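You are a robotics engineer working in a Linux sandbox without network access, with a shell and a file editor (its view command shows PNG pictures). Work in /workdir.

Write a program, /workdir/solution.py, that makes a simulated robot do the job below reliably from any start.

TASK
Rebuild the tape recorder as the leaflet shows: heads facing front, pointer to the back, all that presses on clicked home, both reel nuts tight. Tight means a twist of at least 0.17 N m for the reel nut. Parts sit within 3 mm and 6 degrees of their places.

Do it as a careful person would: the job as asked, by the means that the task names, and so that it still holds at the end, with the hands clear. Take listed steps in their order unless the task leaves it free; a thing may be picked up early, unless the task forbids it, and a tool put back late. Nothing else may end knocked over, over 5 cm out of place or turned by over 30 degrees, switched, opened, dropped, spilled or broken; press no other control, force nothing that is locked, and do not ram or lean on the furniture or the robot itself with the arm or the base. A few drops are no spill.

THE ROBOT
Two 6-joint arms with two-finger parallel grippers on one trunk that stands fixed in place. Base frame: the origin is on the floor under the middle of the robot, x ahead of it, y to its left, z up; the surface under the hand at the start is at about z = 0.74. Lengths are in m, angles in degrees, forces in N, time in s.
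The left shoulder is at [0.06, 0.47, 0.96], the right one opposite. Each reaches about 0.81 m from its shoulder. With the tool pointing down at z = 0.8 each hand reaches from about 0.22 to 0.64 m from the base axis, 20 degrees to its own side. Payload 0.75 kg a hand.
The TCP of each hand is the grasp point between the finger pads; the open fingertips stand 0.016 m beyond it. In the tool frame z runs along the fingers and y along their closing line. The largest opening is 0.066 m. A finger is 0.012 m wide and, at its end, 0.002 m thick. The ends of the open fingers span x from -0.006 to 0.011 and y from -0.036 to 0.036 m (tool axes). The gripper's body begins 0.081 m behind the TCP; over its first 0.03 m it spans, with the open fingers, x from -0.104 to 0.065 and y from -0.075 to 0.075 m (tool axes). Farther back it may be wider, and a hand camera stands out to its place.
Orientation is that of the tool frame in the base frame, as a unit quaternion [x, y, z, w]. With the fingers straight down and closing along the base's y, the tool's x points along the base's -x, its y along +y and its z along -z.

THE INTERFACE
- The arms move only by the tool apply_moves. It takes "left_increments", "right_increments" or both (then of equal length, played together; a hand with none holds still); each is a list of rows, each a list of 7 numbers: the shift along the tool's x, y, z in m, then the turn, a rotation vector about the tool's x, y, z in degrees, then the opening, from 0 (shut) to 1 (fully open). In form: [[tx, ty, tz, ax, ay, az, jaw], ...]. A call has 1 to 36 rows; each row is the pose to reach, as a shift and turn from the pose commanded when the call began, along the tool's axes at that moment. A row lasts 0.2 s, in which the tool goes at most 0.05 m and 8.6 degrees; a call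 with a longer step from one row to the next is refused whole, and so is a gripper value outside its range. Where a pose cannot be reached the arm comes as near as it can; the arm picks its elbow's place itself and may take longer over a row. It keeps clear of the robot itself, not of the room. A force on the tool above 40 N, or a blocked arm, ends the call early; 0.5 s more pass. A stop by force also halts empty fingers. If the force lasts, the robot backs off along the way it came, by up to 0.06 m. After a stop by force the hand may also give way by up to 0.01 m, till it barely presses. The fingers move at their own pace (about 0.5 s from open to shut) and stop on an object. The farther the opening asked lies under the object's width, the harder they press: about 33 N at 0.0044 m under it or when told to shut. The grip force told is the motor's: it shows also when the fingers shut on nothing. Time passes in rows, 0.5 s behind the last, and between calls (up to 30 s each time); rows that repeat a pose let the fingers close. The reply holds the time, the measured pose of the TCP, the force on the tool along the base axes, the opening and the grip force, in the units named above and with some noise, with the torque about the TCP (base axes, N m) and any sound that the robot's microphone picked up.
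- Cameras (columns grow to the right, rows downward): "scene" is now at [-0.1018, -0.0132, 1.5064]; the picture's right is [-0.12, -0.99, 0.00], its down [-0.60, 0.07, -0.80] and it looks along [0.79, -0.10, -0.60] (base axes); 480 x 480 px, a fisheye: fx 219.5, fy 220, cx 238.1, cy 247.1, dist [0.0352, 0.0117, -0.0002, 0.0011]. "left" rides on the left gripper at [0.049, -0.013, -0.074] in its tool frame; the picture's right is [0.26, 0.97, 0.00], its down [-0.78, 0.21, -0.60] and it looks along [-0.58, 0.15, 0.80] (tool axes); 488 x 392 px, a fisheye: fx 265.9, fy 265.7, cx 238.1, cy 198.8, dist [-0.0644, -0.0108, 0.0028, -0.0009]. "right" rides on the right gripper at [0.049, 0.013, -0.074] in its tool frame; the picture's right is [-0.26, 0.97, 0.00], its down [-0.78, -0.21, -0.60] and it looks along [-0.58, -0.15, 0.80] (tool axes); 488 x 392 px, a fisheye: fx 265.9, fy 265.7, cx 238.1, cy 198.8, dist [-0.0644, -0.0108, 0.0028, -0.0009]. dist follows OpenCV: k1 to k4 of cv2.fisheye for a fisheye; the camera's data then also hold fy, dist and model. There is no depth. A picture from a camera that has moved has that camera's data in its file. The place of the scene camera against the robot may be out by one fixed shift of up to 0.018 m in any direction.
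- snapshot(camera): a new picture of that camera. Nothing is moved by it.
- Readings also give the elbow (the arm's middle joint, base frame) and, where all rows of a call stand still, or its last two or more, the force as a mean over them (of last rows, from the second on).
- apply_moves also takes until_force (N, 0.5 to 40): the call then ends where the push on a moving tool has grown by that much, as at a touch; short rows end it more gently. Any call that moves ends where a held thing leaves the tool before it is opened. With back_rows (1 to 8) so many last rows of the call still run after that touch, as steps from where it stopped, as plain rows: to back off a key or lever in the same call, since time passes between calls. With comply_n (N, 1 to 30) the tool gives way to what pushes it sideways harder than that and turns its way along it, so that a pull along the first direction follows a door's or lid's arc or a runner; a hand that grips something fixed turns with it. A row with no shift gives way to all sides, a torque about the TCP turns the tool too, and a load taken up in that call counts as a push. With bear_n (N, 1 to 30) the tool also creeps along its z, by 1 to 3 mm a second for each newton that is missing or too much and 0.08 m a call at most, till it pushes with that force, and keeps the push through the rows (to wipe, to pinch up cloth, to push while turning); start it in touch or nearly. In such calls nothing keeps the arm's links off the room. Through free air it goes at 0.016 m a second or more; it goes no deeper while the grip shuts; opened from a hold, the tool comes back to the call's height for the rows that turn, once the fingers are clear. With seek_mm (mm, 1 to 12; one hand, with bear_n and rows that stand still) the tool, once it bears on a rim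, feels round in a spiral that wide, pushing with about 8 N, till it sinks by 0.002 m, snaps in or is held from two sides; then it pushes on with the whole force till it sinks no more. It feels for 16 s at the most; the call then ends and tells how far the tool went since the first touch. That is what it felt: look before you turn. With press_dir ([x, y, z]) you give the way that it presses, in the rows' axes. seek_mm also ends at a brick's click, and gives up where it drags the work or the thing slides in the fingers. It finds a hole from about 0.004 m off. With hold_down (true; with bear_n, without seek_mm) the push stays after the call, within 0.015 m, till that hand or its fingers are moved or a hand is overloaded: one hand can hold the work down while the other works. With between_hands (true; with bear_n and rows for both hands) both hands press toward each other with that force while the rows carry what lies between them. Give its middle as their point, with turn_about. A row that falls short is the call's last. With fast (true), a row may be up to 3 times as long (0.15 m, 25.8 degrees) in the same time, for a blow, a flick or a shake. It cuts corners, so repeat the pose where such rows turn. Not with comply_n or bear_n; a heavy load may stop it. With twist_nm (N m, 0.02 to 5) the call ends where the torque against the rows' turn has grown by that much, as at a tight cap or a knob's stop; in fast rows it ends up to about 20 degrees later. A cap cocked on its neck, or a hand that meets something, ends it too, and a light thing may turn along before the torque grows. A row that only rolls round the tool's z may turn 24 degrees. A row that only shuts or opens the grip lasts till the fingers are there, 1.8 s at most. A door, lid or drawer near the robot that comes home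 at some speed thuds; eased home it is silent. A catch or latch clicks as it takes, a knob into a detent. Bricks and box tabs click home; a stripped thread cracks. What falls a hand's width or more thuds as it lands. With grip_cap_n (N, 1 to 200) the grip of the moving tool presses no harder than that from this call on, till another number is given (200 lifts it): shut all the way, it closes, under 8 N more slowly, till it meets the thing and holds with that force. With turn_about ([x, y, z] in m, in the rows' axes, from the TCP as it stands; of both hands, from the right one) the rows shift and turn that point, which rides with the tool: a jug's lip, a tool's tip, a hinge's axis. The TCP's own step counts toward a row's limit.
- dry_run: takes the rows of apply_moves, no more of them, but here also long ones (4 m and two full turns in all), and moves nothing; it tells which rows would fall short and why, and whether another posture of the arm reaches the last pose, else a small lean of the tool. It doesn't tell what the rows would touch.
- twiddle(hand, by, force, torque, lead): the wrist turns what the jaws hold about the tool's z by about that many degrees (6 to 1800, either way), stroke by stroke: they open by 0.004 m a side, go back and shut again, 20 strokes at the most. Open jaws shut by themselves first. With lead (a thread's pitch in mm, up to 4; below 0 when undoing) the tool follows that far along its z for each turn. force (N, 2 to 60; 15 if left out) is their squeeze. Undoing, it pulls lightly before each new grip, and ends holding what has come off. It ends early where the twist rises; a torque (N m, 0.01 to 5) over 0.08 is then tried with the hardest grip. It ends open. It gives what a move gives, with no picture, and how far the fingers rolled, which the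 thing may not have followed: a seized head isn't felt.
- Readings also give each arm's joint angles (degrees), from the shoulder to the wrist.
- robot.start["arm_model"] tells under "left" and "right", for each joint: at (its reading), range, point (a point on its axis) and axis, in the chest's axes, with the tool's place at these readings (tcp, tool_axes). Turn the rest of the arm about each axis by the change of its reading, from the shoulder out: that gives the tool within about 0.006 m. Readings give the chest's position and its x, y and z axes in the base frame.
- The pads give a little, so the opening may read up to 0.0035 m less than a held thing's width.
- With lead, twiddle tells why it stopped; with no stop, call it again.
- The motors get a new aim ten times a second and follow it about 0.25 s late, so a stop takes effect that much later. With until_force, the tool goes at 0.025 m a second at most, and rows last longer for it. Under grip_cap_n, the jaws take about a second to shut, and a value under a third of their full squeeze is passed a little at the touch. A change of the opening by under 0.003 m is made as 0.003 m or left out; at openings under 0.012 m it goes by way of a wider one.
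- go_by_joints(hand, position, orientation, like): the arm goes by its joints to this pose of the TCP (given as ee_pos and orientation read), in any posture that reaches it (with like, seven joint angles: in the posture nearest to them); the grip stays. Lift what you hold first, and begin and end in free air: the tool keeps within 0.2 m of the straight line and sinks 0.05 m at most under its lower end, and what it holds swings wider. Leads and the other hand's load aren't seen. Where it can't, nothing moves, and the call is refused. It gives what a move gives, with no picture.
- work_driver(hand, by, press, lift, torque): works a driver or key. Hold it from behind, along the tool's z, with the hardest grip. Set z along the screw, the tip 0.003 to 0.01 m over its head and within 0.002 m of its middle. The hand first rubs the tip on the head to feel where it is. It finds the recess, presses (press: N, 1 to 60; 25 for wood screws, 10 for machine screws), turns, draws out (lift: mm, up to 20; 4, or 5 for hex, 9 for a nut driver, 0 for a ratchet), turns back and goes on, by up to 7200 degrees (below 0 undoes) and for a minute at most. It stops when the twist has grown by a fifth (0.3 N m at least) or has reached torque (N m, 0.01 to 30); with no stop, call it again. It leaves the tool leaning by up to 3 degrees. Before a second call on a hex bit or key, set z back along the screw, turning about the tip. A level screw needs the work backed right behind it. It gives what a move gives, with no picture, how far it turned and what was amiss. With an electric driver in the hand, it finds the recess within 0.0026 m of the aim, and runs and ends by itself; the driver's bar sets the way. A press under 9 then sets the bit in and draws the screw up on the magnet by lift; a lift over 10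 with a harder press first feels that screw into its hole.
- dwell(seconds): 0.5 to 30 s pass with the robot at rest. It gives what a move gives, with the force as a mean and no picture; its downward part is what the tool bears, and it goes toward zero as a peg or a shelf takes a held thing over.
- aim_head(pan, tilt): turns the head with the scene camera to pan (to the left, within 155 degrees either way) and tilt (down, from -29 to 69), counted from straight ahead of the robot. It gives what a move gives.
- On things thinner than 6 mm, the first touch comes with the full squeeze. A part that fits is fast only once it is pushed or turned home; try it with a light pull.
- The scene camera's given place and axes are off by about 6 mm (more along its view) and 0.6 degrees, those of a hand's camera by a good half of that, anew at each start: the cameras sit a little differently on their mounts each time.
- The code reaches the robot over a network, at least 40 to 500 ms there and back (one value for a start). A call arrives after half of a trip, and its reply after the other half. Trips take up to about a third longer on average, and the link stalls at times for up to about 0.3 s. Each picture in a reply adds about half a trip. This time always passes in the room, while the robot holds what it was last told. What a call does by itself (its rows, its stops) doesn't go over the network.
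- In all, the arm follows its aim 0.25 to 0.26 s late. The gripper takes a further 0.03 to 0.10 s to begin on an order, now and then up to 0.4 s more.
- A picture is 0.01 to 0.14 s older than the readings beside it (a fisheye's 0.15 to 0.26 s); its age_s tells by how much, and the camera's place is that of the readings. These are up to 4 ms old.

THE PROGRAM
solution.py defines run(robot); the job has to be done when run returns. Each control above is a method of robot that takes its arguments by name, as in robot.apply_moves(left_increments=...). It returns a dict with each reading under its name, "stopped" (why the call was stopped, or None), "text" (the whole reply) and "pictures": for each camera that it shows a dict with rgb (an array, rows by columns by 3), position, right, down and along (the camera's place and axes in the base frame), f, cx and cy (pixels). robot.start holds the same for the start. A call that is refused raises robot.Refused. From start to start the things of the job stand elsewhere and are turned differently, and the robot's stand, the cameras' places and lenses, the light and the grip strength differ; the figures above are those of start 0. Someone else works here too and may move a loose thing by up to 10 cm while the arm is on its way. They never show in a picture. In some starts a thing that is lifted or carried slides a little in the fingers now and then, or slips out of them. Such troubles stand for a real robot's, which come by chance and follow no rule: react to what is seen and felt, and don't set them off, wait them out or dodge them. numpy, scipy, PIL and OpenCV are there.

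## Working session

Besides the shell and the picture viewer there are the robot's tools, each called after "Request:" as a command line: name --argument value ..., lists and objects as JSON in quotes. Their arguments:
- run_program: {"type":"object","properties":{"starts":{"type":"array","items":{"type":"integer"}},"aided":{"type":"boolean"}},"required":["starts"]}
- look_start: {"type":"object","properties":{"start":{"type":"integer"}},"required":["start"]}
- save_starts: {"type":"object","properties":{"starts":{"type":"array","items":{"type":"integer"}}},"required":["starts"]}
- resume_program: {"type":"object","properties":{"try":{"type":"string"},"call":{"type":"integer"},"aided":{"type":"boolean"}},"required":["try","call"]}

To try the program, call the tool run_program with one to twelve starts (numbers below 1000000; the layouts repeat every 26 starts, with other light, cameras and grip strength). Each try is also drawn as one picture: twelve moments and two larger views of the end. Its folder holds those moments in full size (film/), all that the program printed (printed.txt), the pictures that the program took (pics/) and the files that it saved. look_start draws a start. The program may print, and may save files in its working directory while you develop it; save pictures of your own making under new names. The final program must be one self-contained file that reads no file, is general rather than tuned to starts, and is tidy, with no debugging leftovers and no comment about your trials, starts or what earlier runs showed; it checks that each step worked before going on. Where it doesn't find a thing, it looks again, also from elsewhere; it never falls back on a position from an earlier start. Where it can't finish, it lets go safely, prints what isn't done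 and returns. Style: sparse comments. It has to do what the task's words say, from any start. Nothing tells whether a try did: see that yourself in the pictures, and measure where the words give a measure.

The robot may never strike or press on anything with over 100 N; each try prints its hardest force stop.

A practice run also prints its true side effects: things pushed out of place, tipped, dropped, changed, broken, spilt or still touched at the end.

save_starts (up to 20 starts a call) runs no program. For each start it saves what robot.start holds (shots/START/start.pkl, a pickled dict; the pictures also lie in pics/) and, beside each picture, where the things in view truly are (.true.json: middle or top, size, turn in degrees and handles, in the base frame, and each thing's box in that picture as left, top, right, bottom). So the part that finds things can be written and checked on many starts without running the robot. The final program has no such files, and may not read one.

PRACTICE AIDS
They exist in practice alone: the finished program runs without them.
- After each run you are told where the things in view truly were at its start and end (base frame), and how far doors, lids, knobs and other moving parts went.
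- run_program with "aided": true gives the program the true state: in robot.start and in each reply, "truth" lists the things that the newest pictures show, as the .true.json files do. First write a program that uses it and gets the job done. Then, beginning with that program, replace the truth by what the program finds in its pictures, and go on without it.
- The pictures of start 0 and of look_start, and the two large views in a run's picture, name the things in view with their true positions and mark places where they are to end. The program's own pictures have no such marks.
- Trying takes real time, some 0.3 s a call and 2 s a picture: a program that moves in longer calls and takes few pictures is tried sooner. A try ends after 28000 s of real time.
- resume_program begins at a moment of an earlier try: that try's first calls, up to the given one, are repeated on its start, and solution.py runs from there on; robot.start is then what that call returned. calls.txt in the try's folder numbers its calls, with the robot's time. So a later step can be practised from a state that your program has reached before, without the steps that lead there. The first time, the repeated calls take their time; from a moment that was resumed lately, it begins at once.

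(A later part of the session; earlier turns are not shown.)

View /workdir/v/a.png

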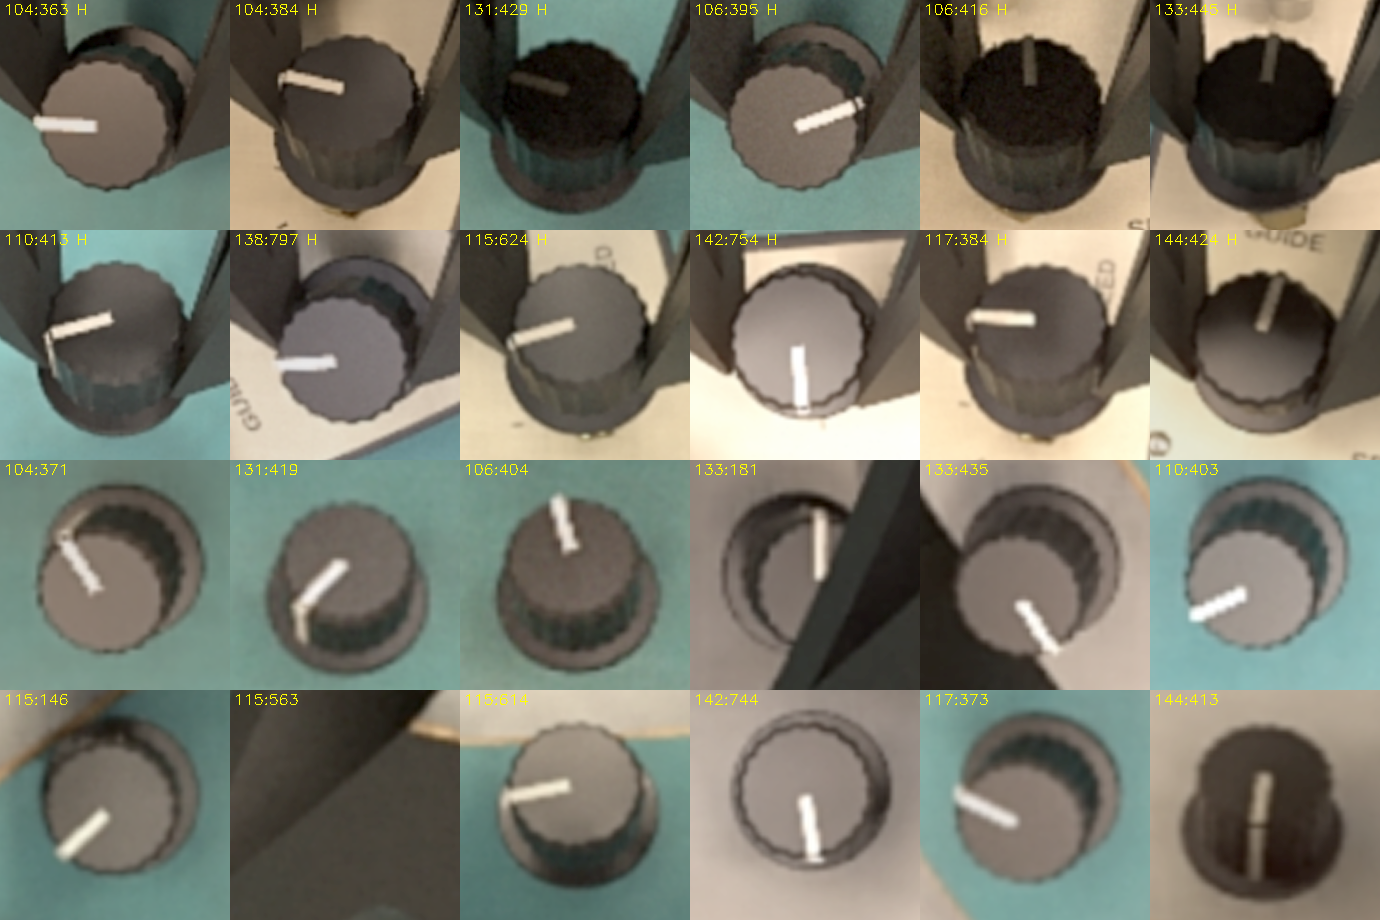

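```bash
cd /workdir && wc -l src/*.py && cat build.sh
```

```text
   247 src/arm.py
   189 src/cell.py
   449 src/detect.py
    69 src/dev.py
     7 src/devtools.py
    58 src/devwork.py
    63 src/geom.py
   151 src/grips.py
    85 src/locate.py
   126 src/models.py
   119 src/plan.py
   231 src/solids.py
   424 src/work.py
  2218 total
#!/bin/bash
# usage: build.sh file...   (core modules are put first, the dev wrapper last)
cd /workdir
cat src/geom.py src/solids.py src/models.py src/arm.py src/locate.py src/plan.py src/detect.py src/grips.py src/cell.py src/work.py src/devtools.py src/devwork.py "$@" src/dev.py > solution.py
python -c "import ast;ast.parse(open('/workdir/solution.py').read())"
```

```bash
cd /workdir && cat src/cell.py
```

```text
# ---------------------------------------------------------------- looking and moving about

HAND_POINTS = np.vstack([both_sides(TIP_POINTS, JAW), both_sides(SHANK_POINTS, JAW), BODY_POINTS])
FACINGS = np.array([facing(h * DEG, a * DEG) for h in range(-180, 180, 15) for a in (-45, -35, -25, -12, 0, 12, 25, 35, 45)])
TOUR = [np.array([x, y * side, 0]) * MM for side in (1, -1) for x, y in (
    (-170, 0), (-180, 150), (-180, 290), (-170, 420), (-40, 400), (110, 380), (130, 230), (-20, 230))]
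NOOKS = [np.array(p) * MM for p in ((-50, 70, DECK), (-50, -70, DECK), (50, 70, DECK), (50, -70, DECK),
                                    (160, 110, 0), (160, -110, 0), (0, 500, 0), (0, -500, 0))]
TRUNK = [box(-200, 185, -700, 700, 700, 850, BLACK)]
HOLDERS = [np.array([*p, 16]) * MM for p in STANDS + SLOTS]


def touching(point, tips):
    """Tool poses of all facings that have the tool's points `tips` at a point."""
    tools = np.tile(np.eye(4), (len(FACINGS), 1, 1))
    tools[:, :3, :3] = FACINGS
    tools[:, :3, 3] = point - (FACINGS @ np.asarray(tips)[..., None])[..., 0]
    return tools


def raised(tools, height):
    return tools + pose(Z * height) - np.eye(4)


class Cell:
    """The two arms and what is known about the bench."""

    def __init__(self, robot):
        bench = find_bench(View(robot.start['pictures']['scene']))
        self.arms, self.between = [Arm(robot, name, bench) for name in ('left', 'right')], -bench[1, 3]
        self.backdrop = [([box(195, 400, -220, 220, TABLE, 320, WHITE, trust=0)], np.eye(4))]
        self.loose, self.fitted = [], []
        self.wanted = [kind for kind, seats, _, _ in STEPS for _ in seats]
        self.last_seen, self.letdowns = {}, []
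        for arm in self.arms:
            view = View(robot.start['pictures'][arm.name])
            arm.find_mount(view)
            locate(arm, arm.placed(view))

    def fixtures(self, but=None):
        return self.backdrop + [(BULKS[part.kind], part.T) for part in self.fitted if part is not but]

    def things(self, but=None):
        return self.fixtures(but) + [(SHAPES[part.kind], part.T) for part in self.loose if part is not but]

    def relief(self, but=None):
        return Relief([(BENCH, np.eye(4)), (TRUNK, self.arms[0].base)] + self.things(but))

    def move(self, arm, goal, hold=None):
        relief = self.relief(hold and hold.part)
        outline, step, jaw = (np.vstack([HAND_POINTS, hold.outline]), 0.025, 0.0) if hold else (HAND_POINTS, 0.035, 1.0)
        for _ in range(2):
            if arm.follow(route(arm, goal, relief, outline, step), jaw):
                tell(arm, 'travel miss %s' % (gap(goal, arm.tool) / U6))  #D
                return
            tell(arm, 'TRAVEL CUT %s' % (gap(goal, arm.tool) / U6))  #D
            if arm.reply['stopped']:
                raise Trouble('the %s hand was stopped on its way' % arm.name)
        if arm.miss(goal) > 0.012:
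            raise Trouble('the %s hand does not get to its goal' % arm.name)

    def park(self, arm):
        if not arm.parked:
            self.move(arm, arm.base @ pose([0.33, arm.side * 0.45, 0.98], facing(0)))
            arm.parked = True

    def travel(self, arm, goal, hold=None):
        for other in self.arms:
            if other is not arm:
                self.park(other)
        arm.parked = False
        self.move(arm, goal, hold)

    def look(self, arm, hold=None):
        """A picture from the hand's camera, located on the bench."""
        view = arm.picture()
        bare = list(view.riders)
        if hold:
            view.riders.append((BULKS[hold.part.kind], inv(hold.grip @ arm.mount)))
        before = view.T  #D
        view.support = locate(arm, view, others=self.things(hold and hold.part))
        view.riders = bare
        noted_view(self, arm, view, before, hold)  #D
        return view

    def look_at(self, p, distance, taken=()):
        """A view of a point from a handy direction that differs from those taken; None if there is none."""
        relief, options = self.relief(), []
        for arm in self.arms:
            gaze = unit(PAD + X * 0.008 - arm.mount[:3, 3])
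            tools, rays = touching(p, arm.mount[:3, 3] + gaze * distance), FACINGS @ gaze
            cost = posture_cost(arm, tools) + room_cost(relief, raised(tools, -0.01), JAW) + 0.5 * arm.parked
            cost += (np.arccos(-rays[:, 2]) / (20 * DEG) - 1.1) ** 2 + 0.3 * np.nan_to_num(np.abs(arm.joints(tools) - arm.q)).max(1)
            cost += 0.5 * unit(rays * [1, 1, 0]) @ unit(p * [1, 0.6, 0])
            cost += 10 * (cast(p + Z * 0.02, -rays, [(BENCH, np.eye(4))] + self.backdrop)[3] >= 0)
            for view in taken:
                cost += 3 * np.exp(-((rays - unit(p - view.T[:3, 3])) ** 2).sum(1) / 0.2)
            options.append((cost.min(), arm, tools[cost.argmin()]))
        cost, arm, tool = min(options, key=lambda o: o[0])
        if not np.isfinite(cost):
            return None
        try:
            self.travel(arm, tool)
        except Trouble as trouble:
            print('Looking from elsewhere: %s.' % trouble)
        view = self.look(arm)
        return view if view.support else None

    def views(self, points, distance, taken=()):
        views = []
        for p in points:
            near = [v for v in [*taken, *views] if angle(p - v.T[:3, 3], v.T[:3, 2]) < 25 * DEG]
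            views += filter(None, [self.look_at(p, distance, near)])
        return views

    def strikes(self, p):
        """How often taking a part from this place has failed."""
        return sum(np.linalg.norm(p - q) < 0.015 for q in self.letdowns)

    def take_stock(self, views, hints=(), reach=np.inf):
        """Bring the list of loose parts up to date with these views, within reach of the first hint."""
        sights = [Sight(view, self.fixtures()) for view in views]

        def gone(part):
            p = part.middle
            near = [s for s in best_sights(sights, p) if s.shows(p, RADII[part.kind]) > 0.8 and s.pixel(p) < 1.1]
            return near and max(s.worth(part.kind, part.T) for s in near) < 0.15 * part.evidence

        def admits(p):
            return self.strikes(p) < 3 and (np.isinf(reach) or np.linalg.norm(p - hints[0]) < reach)

        kept = [part for part in self.loose if not gone(part)]
        self.last_seen.update({part.kind: part.middle for part in self.loose if part not in kept})
        found = find_parts(sights, self.wanted, kept, hints, admits)
        tell_stock(self, kept, found)  #D
        self.loose = sort_out(kept + found, self.wanted)

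    def survey(self):
        views = [view for view in [self.look_at(p, 0.24) for p in TOUR] if view]
        if not views:
            raise Lost('the bench is not in sight')
        self.backdrop = [(LEAFLET, find_leaflet(views))]
        self.take_stock(views, HOLDERS)

    def inspect(self, part):
        """Find a part anew in close views; in more of them if it could be taken for something else."""
        p, views, here = part.middle, [], [part]
        self.last_seen[part.kind] = p
        for _ in range(2):
            views += self.views([p] * 2, 0.165, views)
            if views:
                self.loose = [other for other in self.loose if other not in here]
                self.take_stock(views, [p], 0.13)
                here = [other for other in self.loose if np.linalg.norm(other.middle - p) < 0.015]
                if all(other.lead > 0.1 for other in here):
                    break
        for other in here:
            other.inspected = True

    def search(self, kind):
        """Look for a missing kind, first where it was last seen."""
        last = self.last_seen.get(kind, NOOKS[4])
        points = [last] * 2 + sorted(TOUR + NOOKS, key=lambda p: np.linalg.norm(p - last))
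        taken = []
        for i in range(0, 2 * len(points), 2):
            if any(part.kind == kind for part in self.loose):
                return
            if i == len(points):
                self.letdowns.clear()
            taken += self.views((2 * points)[i:i + 2], 0.22, taken)
            self.take_stock(taken[-3:], HOLDERS * (kind in HEADS + REELS))
        raise Lost('the %s is nowhere to be seen' % kind)

    def choose(self, kind):
        """A loose part of this kind whose place is well known."""
        for _ in range(12):
            self.loose = [part for part in self.loose if self.strikes(part.middle) < 3]
            self.search(kind)
            part = min((p for p in self.loose if p.kind == kind), key=lambda p: (self.strikes(p.middle), not p.inspected, p.tilt))
            if part.inspected:
                return part
            self.inspect(part)
        raise Lost('the %s cannot be made out' % kind)


class Lost(Exception):
    """The job cannot go on."""
```

```bash
cd /workdir && cat src/work.py | head -420
```

```text
# ---------------------------------------------------------------- picking and fitting

SEEN = 0.42
SUNK = 3.4 * MM


def spin_play(kind):
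    """How far a part may be turned from where it is thought to be; no play where a turn cannot be seen."""
    return 0.02 if kind in ROUND and kind != 'knob' else 3


class Hold:
    """A part in a hand; `grip` is the tool's pose in the part's frame."""

    def __init__(self, arm, part, grip):
        self.arm, self.part, self.grip = arm, part, grip

    @property
    def T(self):
        return self.arm.tool @ inv(self.grip)

    @property
    def outline(self):
        ends = np.vstack([s.points[s.ends] for s in BULKS[self.part.kind]])
        points = ends[:, 0] + (ends[:, 1] - ends[:, 0]) * np.linspace(0, 1, 7)[:, None, None]
        return apply(inv(self.grip), points.reshape(-1, 3))

    def tool(self, frame, height=0.0, offset=(0, 0)):
        """The tool pose that has the part over a frame."""
        return shifted(frame, [*offset, height]) @ self.grip

    def offset(self, frame):
        return self.T[:3, 3] - frame[:3, 3]

    def refit(self, view, others):
        """See how the part sits in the fingers; it may have slid."""
        play = np.linalg.inv(spring((1.5, 0.2, 1.5), (0.5, 1.2, 0.7), self.arm.tool[:3, :3]))
        if self.part.kind == 'knob':
            play[3:, 3:] += np.outer(self.T[:3, 2], self.T[:3, 2]) * (2.5 * DEG) ** 2
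        T, share = track(view, self.part.kind, self.T, np.linalg.inv(play), others)
        tell_refit(self, [(share, T)])  #D
        if share > SEEN:
            self.grip = inv(T) @ self.arm.tool


class Feel:
    """Where a part will drop onto its post, judged by where it has landed: lower on the chamfer round its hole."""

    places = np.stack(np.meshgrid(*[np.linspace(-4, 4, 33)] * 2), -1).reshape(-1, 2) * MM
    chamfers, levels = np.array([0.8, 1.4, 2.0, 2.7, 3.4])[:, None] * MM, np.linspace(-6, 6, 41) * MM

    def __init__(self):
        self.landings, self.weights = np.zeros((0, 3)), np.zeros(0)

    def add(self, landing):
        self.landings, self.weights = np.vstack([self.landings, landing]), np.r_[self.weights, 1]

    def age(self, shift):
        """A new picture has moved the map; what was felt before it counts less."""
        self.landings, self.weights = self.landings + shift, self.weights * 0.6

    def judge(self):
        """The best place to try next, and the level of the post's top."""
        def prior(d, spread):
            return -3 * np.log1p((d / spread) ** 2 / 4)
        odds = prior(np.linalg.norm(self.places, axis=1), 1.0 * MM) + prior(self.levels, 1.2 * MM)[:, None, None] + 0 * self.chamfers
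        for landing, weight in zip(self.landings, self.weights):
            r = np.linalg.norm(self.places - landing[:2], axis=1)
            miss = landing[2] - self.levels[:, None, None] + 0.9 * np.maximum(self.chamfers - r, 0)
            odds += weight * np.log((np.exp(-0.5 * (miss / (0.35 * MM)) ** 2) + 0.03) * (1 - 0.9 * np.exp(-0.5 * (r / (0.5 * MM)) ** 2)))
        belief = np.exp(odds - odds.max())
        chance = ndimage.gaussian_filter(belief.sum((0, 1)).reshape(33, 33), 2.5, mode='constant')
        return self.places[chance.argmax()], np.average(self.levels, weights=belief.sum((1, 2)))


class Fitter(Cell):
    """Takes the parts to their seats."""

    def __init__(self, robot):
        super().__init__(robot)
        self.hold, self.dice = None, np.random.default_rng(0)

    def whim(self, troubles):
        """Random costs, so that a plan that has failed is not simply made again."""
        return lambda shape: self.dice.random(shape) * 0.4 * troubles

    def surroundings(self, part):
        return [(BENCH, np.eye(4))] + self.things(part)

    def check_hold(self):
        """Look at the part in the fingers; gives how far that has moved the hand's known place."""
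        hold, before = self.hold, self.hold.arm.tool
        hold.refit(self.look(hold.arm, hold), self.surroundings(hold.part))
        return apply(hold.arm.tool, PAD) - apply(before, PAD)

    def reach_round(self, arm, grasp, opening):
        """Lower the fingers round a part."""
        above = shifted(grasp, Z * 0.018)
        arm.go(above, jaw=min(opening / JAW, 1), rest=2)
        arm.settle(above, 0.0012, 2)
        arm.go(grasp, 0.008, free=False)
        if arm.miss(grasp) < 0.004:
            arm.settle(grasp, 0.0015, 2, free=False)

    def take(self, arm, grasp, width, kind):
        tell(arm, 'at the grasp %s' % (gap(grasp, arm.tool)[:3] / MM))  #D
        if arm.miss(grasp) > 0.0035:
            raise Trouble('the fingers did not get round the %s' % kind)
        arm.grip(0)
        if not -0.005 < arm.opening - width < 0.003:
            tell(arm, 'shut')  #D
            raise Trouble('the fingers did not get hold of the %s' % kind)

    def pick(self, part, arm, grasp, width, slack):
        grip, part.inspected = inv(part.T) @ grasp, False
        self.travel(arm, shifted(grasp, Z * 0.035))
        play, spin = 0.02 if part.level else 1.0, spin_play(part.kind) if abs(part.T[2, 2]) > 0.9 else 3
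        T, share = track(self.look(arm), part.kind, part.T, spring((1.5, 1.5, 0.2 + 0.3 * play), (play, play, spin)), self.surroundings(part))
        tell_part('sighted %.2f %s' % (share, gap(part.T, T) / U6), part.kind, T)  #D
        if share < SEEN:
            raise Trouble('the %s is not where it was' % part.kind)
        part.put(T)
        grasp = T @ grip
        self.reach_round(arm, grasp, width + slack)
        self.take(arm, grasp, width, part.kind)
        arm.width = arm.opening
        d = gap(pose(PAD), inv(grasp) @ arm.tool @ pose(PAD)) * [1, 0, 1, 0, 1, 0]
        self.hold = Hold(arm, part, grip @ nudged(pose(PAD), d) @ pose(-PAD))
        arm.go(shifted(arm.tool, Z * 0.016), 0.006, free=False, rest=0)
        self.rise(arm, 0.016)
        self.check_hold()

    def rise(self, arm, height, **options):
        path = arm.line(shifted(arm.tool, Z * height), 0.01)
        path = path[~np.isnan(path).any(1)]
        if len(path):
            arm.follow(path, **options)

    def withdraw(self, arm):
        """Open the fingers a little and draw them straight up."""
        arm.follow([arm.q], free=False)
        if arm.jaw == 0:
            arm.grip(arm.opening + DROP_GAP)
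        arm.go(shifted(arm.tool, Z * 0.02), 0.007, free=False, rest=0)
        self.rise(arm, 0.015)

    def let_go(self):
        hold, self.hold = self.hold, None
        hold.part.put(hold.T)
        hold.arm.width = 0.0
        self.withdraw(hold.arm)

    def set_down(self, frame):
        hold, arm = self.hold, self.hold.arm
        self.travel(arm, hold.tool(frame, 0.02), hold)
        self.check_hold()
        arm.settle(hold.tool(frame, 0.007), 0.0015, 3)
        for depth in (0.001, 0.003):
            if hold.offset(frame)[2] > 0.001:
                arm.go(hold.tool(frame, -depth), 0.004, free=False, rest=2)
        tell(arm, 'set down %s' % (hold.offset(frame) / MM))  #D
        if np.linalg.norm(hold.offset(frame)) > 0.007:
            raise Trouble('the %s does not come down on the bench' % hold.part.kind)
        self.let_go()

    def dip(self, top, aim, level):
        """Lower the held part onto the top of its post at one place; gives where it lands."""
        hold, arm = self.hold, self.hold.arm
        high, low = max(level, 0) + 0.003, min(level, 0) - 0.0055
        way = [(high, hold.offset(top)[:2]), (high, aim)] + [(z, aim) for z in high + (low - high) * np.array([0.06, 0.24, 0.47, 0.7, 1])]
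        arm.follow(arm.through([hold.tool(top, z, p) for z, p in way]), free=False)
        tell(arm, 'peck %s aim %s level %.1f landed %s' % (hold.part.kind, aim / MM, level / MM, hold.offset(top) / MM))  #D
        if -SUNK < hold.offset(top)[2] - level < -0.0014:
            arm.go(hold.tool(top, level - 0.008, hold.offset(top)[:2]), 0.003, push=-Z * 4, free=False)
            tell(arm, '  deeper %s' % (hold.offset(top) / MM))  #D
        return hold.offset(top)

    def peck(self, top, feel, wobble):
        """Dip the part here and there, turned a little this way and that, until it sinks onto its post."""
        lag = np.zeros(2)
        for _ in range(9):
            aim, level = feel.judge()
            landed = self.dip(top @ pose(R=about_z(self.dice.normal() * wobble)), aim - lag, level)
            if landed[2] < level - SUNK:
                return True
            feel.add(landed)
            lag += 0.3 * (landed[:2] - aim)
        return False

    def push(self, arm, goal, forces):
        """Push down ever harder until something clicks."""
        for force in forces:
            if arm.clicked or not arm.go(goal, push=-Z * force, free=False, rest=2):
                break
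            tell(arm, 'push %d %s' % (force, gap(goal, arm.tool)[:3] / MM))  #D

    def sink(self, frame, entry, clicks, feel):
        """Take a part that has found its post down to its seat; tells whether it is far enough on to be let go."""
        hold, arm = self.hold, self.hold.arm
        axis, level = hold.offset(frame)[:2], feel.judge()[1]
        arm.go(hold.tool(frame, min(level, 0) - 0.001, axis), 0.005, free=False)
        tell(arm, 'down %s' % (hold.offset(frame) / MM))  #D
        if clicks:
            self.push(arm, hold.tool(frame, min(level, 0) - 0.002, axis), (8, 13, 18))
        for _ in range(6 * (entry > 0.02)):
            height = hold.offset(frame)[2]
            if not 0.0025 < height - level < entry - 0.006:
                break
            aside = axis + self.dice.normal(size=2) * 0.0008
            way = [(height + 0.002, axis), (height + 0.002, aside)] + [(z, aside) for z in np.linspace(height, max(height - 0.008, -0.003), 3)]
            arm.follow(arm.through([hold.tool(frame, z, p) for z, p in way]), free=False)
            tell(arm, 'wiggle %s' % (hold.offset(frame) / MM))  #D
        if arm.clicked:
            return True
        if clicks:
            feel.age(self.check_hold())
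            level = feel.judge()[1]
        feel.add(hold.offset(frame) - Z * entry)
        return hold.offset(frame)[2] - level < min(entry - SUNK, max(0.003, entry - 0.01))

    def engage(self, frame, entry, clicks):
        """Bring the held part from above its post down onto it."""
        hold, arm, feel, top = self.hold, self.hold.arm, Feel(), shifted(frame, Z * entry)
        for attempt in range(4):
            feel.age(self.check_hold())
            tell_part('over', hold.part.kind, hold.T)  #D
            arm.settle(hold.tool(top, 0.004), 0.001, 3)
            if entry < 0.006:
                # So short a drop can only be told from the level of the top, felt beside the hole.
                feel.add(self.dip(top, 0.0055 * arm.tool[:2, 1], 0.0))
            if self.peck(top, feel, attempt * 0.0005 / RADII[hold.part.kind]) and self.sink(frame, entry, clicks, feel):
                return
            arm.go(hold.tool(top, 0.008, hold.offset(top)[:2]), 0.005, free=False, rest=0)
            arm.settle(hold.tool(top, 0.012), 0.001, 3)
        raise Trouble('the %s does not go onto its post' % hold.part.kind)

    def thumb(self, part, clicks):
        """Press a part down with the fingertips; gives the arm that did it."""
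        opening = 0.0 if clicks else min(RADII[part.kind], 0.024)
        top = apply(part.T, MIDDLES[part.kind] * [1, 1, 2])
        tips = [4.3 * MM, 0, 0.016] - np.outer(np.sign(FACINGS[:, 2, 0].round(2)) * 4.9 * MM, X)
        tools, relief = touching(top, tips), self.relief()
        lean = (np.arccos(-tools[:, 2, 2].clip(-1, 1)) / (35 * DEG)) ** 2
        cost = np.array([posture_cost(arm, tools) + room_cost(relief, raised(tools, 0.001), opening) + lean + 0.5 * arm.parked
                         + 0.3 * np.nan_to_num(np.abs(arm.joints(tools) - arm.q)).max(1) for arm in self.arms])
        if not np.isfinite(cost.min()):
            raise Trouble('no hand can press on the %s' % part.kind)
        a, k = np.unravel_index(cost.argmin(), cost.shape)
        arm, tool = self.arms[a], tools[k]
        self.travel(arm, shifted(tool, Z * 0.025))
        self.look(arm)
        arm.clicked = False
        arm.go(shifted(tool, Z * 0.02), jaw=opening / JAW, rest=3)
        arm.settle(shifted(tool, Z * 0.005), 0.001, 3)
        self.push(arm, tool, (6, 14, 20, 25) if clicks else (6,))
        arm.follow([arm.q], free=False)
        self.rise(arm, 0.03, free=False)
        return arm

    def height_on(self, arm, part, frame, entry):
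        """How high above its seat a part is seen on its post."""
        arm.grip(JAW)
        view, taken = self.look(arm), []
        for _ in range(4):
            if view:
                play = spring((1.2, 1.2, 1.2), (0.6, 0.6, spin_play(part.kind)))
                fits = [track(view, part.kind, shifted(frame, Z * h), play, self.surroundings(part)) for h in np.arange(0, entry - 0.002, 0.006)]
                shares = [share - 0.02 * bool(i) - (np.linalg.norm(gap(frame, T)[:2]) > 0.003) for i, (T, share) in enumerate(fits)]
                tell_part('on post %s %s' % (np.array(shares) * 100, gap(frame, fits[np.argmax(shares)][0]) / U6), part.kind, fits[np.argmax(shares)][0])  #D
                if max(shares) > SEEN:
                    return gap(frame, fits[np.argmax(shares)][0])[2]
                taken.append(view)
            view = self.look_at(frame[:3, 3], 0.165, taken)
        raise Trouble('the %s is not on its post' % part.kind)

    def mount(self, frame, entry, clicks):
        """Put the held part on its seat and make sure that it is home."""
        hold, arm, part = self.hold, self.hold.arm, self.hold.part
        self.travel(arm, hold.tool(frame, entry + 0.012), hold)
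        arm.clicked = False
        try:
            self.engage(frame, entry, clicks)
        except Slip as slip:
            print('Looking where it went: %s.' % slip)
        self.let_go()
        for presses in range(3):
            if clicks and arm.clicked:
                break
            height = self.height_on(arm, part, frame, entry)
            part.put(shifted(frame, Z * height))
            if height < 0.003 and (presses == 2 or not clicks):
                break
            if presses == 2:
                part.inspected = True
                raise Trouble('the %s does not go home' % part.kind)
            arm = self.thumb(part, clicks)
        part.put(frame)
        after_mount(self, arm, part)  #D

    def put_aside(self):
        """Leave the held part on a free spot, as it is held."""
        hold = self.hold
        kind, relief = hold.part.kind, self.relief(hold.part)
        frames = np.array([resting(kind, R @ hold.T[:3, :3], p[2] / MM, p, Z)
                           for p in free_spots(kind, relief, self.between) if p[2] < 0.001 for R in spins(24)[:, :3, :3]])
        cost = handling(hold.arm, raised(frames, 0.002), hold.grip[None], np.array([hold.arm.opening]), relief, DROP_GAP)
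        self.set_down(frames[(cost + self.whim(2)(cost.shape)).argmin()])

    def recover(self):
        """Get the hands empty and off the work."""
        for _ in range(3):
            if self.hold and self.hold.arm.width:
                with suppress(Trouble):
                    self.put_aside()
        if self.hold:
            hold, self.hold = self.hold, None
            relief = self.relief(hold.part)
            if hold.arm.width:
                with suppress(Trouble):
                    hold.arm.go(shifted(hold.arm.tool, -Z * relief.room(hold.arm.tool, hold.outline, 0)), 0.005, free=False)
            hold.arm.width = 0.0
            hold.part.put(pose([*hold.T[:2, 3], relief.height(hold.T[:3, 3], 0)]))
        for arm in self.arms:
            if not arm.parked:
                with suppress(Trouble):
                    self.withdraw(arm)

    def fit(self, kind, seats, entry, clicks):
        """Bring one part of this kind to one of the seats; gives the part."""
        troubles = 0
        for move in range(16):
            place, whim = None, self.whim(max(troubles, move - 3))
            try:
                part = self.choose(kind)
                place = part.middle
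                arm, grasp, release, width, final, slack = plan_move(self.arms, part, seats, self.relief(), self.between, whim)
                frame = release @ inv(grasp) @ part.T
                self.pick(part, arm, grasp, width, slack)
                place = None
                if final:
                    self.mount(frame, entry * MM, clicks)
                    self.loose.remove(part)
                    self.fitted.append(part)
                    return part
                self.set_down(frame)
            except Trouble as trouble:
                print('Trying again: %s.' % trouble)
                troubles += 1
                self.letdowns += [] if place is None else [place]
                self.recover()
        raise Lost('the %s could not be fitted' % kind)

    def nut_height(self, arm, nut):
        """The height at which a nut is seen, or else believed to be."""
        T, share = track(self.look(arm), 'nut', nut.T, spring((0.7, 0.7, 1.0), (0.5, 0.5, 0.02)), self.surroundings(nut))
        tell_part('nut seen %.2f dz %.1f' % (share, (T[2, 3] - nut.T[2, 3]) / MM), 'nut', T)  #D
        return (T if share > SEEN else nut.T)[2, 3]

    def screw(self, nut, bottom, troubles):
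        """Turn a nut down its thread, stroke by stroke, until it has resisted three times running."""
        arm, grip, span = best_stroke(self.arms, nut.T, self.relief(), self.whim(troubles))
        width = HOLDS['nut'][0][2] * MM

        def tool(turned=0.0, height=0.0):
            return shifted(nut.T, Z * height) @ pose(R=about_z(-turned)) @ grip

        def swing(goal, height=0.0, **options):
            now = -gap(tool(), arm.tool)[5]
            angles = np.linspace(now, goal, int(abs(goal - now) / (7.5 * DEG)) + 2)[1:]
            return arm.follow(arm.through([tool(a, height) for a in angles]), **options)

        self.travel(arm, tool(0, 0.03))
        self.look(arm)
        self.reach_round(arm, tool(), width + 0.009)
        stops, total = 0, 0.0
        for stroke in range(1, int(22 * np.pi / span)):
            arm.settle(tool(), 0.002, 2)
            self.take(arm, tool(), width, 'nut')
            down = nut.T[2, 3] < bottom + 0.002
            if down and (stops > 2 or total > 17 * np.pi):
                swing(min(span, 35 * DEG), free=False)
                tell(arm, 'FIRM %s torque %s' % (gap(tool(), arm.tool) / U6, arm.torque * 100))  #D
                return self.withdraw(arm)
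            if stops > 3:
                raise Trouble('the nut binds on its thread')
            swing(span, -0.0005, free=False, twist_nm=0.2)
            stops, turned = (stops + 1) * bool(arm.reply['stopped']), -gap(tool(), arm.tool)[5]
            tell(arm, 'stroke %d turned %.0f off %s torque %s' % (stroke, turned / DEG, gap(tool(turned), arm.tool) / U6, arm.torque * 100))  #D
            total += turned
            arm.grip(width + 0.009)
            swing(0.0)
            height = nut.T[2, 3] - PITCH * turned / (2 * np.pi)
            if stops or stroke % 6 == 0:
                height += 0.5 * (self.nut_height(arm, nut) - height)
            nut.T[2, 3] = np.clip(height, bottom, bottom + THREAD)
        raise Trouble('the nut does not get tight')

    def tighten(self, nut):
        bottom = nut.T[2, 3] - THREAD
        for troubles in range(5):
            try:
                return self.screw(nut, bottom, troubles)
            except Trouble as trouble:
                print('Trying again: %s.' % trouble)
                self.recover()
        raise Lost('a nut could not be tightened')

    def do_step(self, kind, seats, entry, clicks):
        while seats:
            print('=====', kind); DEV.keep(self)  #D
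            part = self.fit(kind, seats, entry, clicks)
            seats = [seat for seat in seats if np.linalg.norm(seat[:2, 3] - part.T[:2, 3]) > 0.01]
            if kind == 'nut':
                self.tighten(part)
            self.wanted.remove(kind)

    def clear_off(self):
        if self.hold:
```

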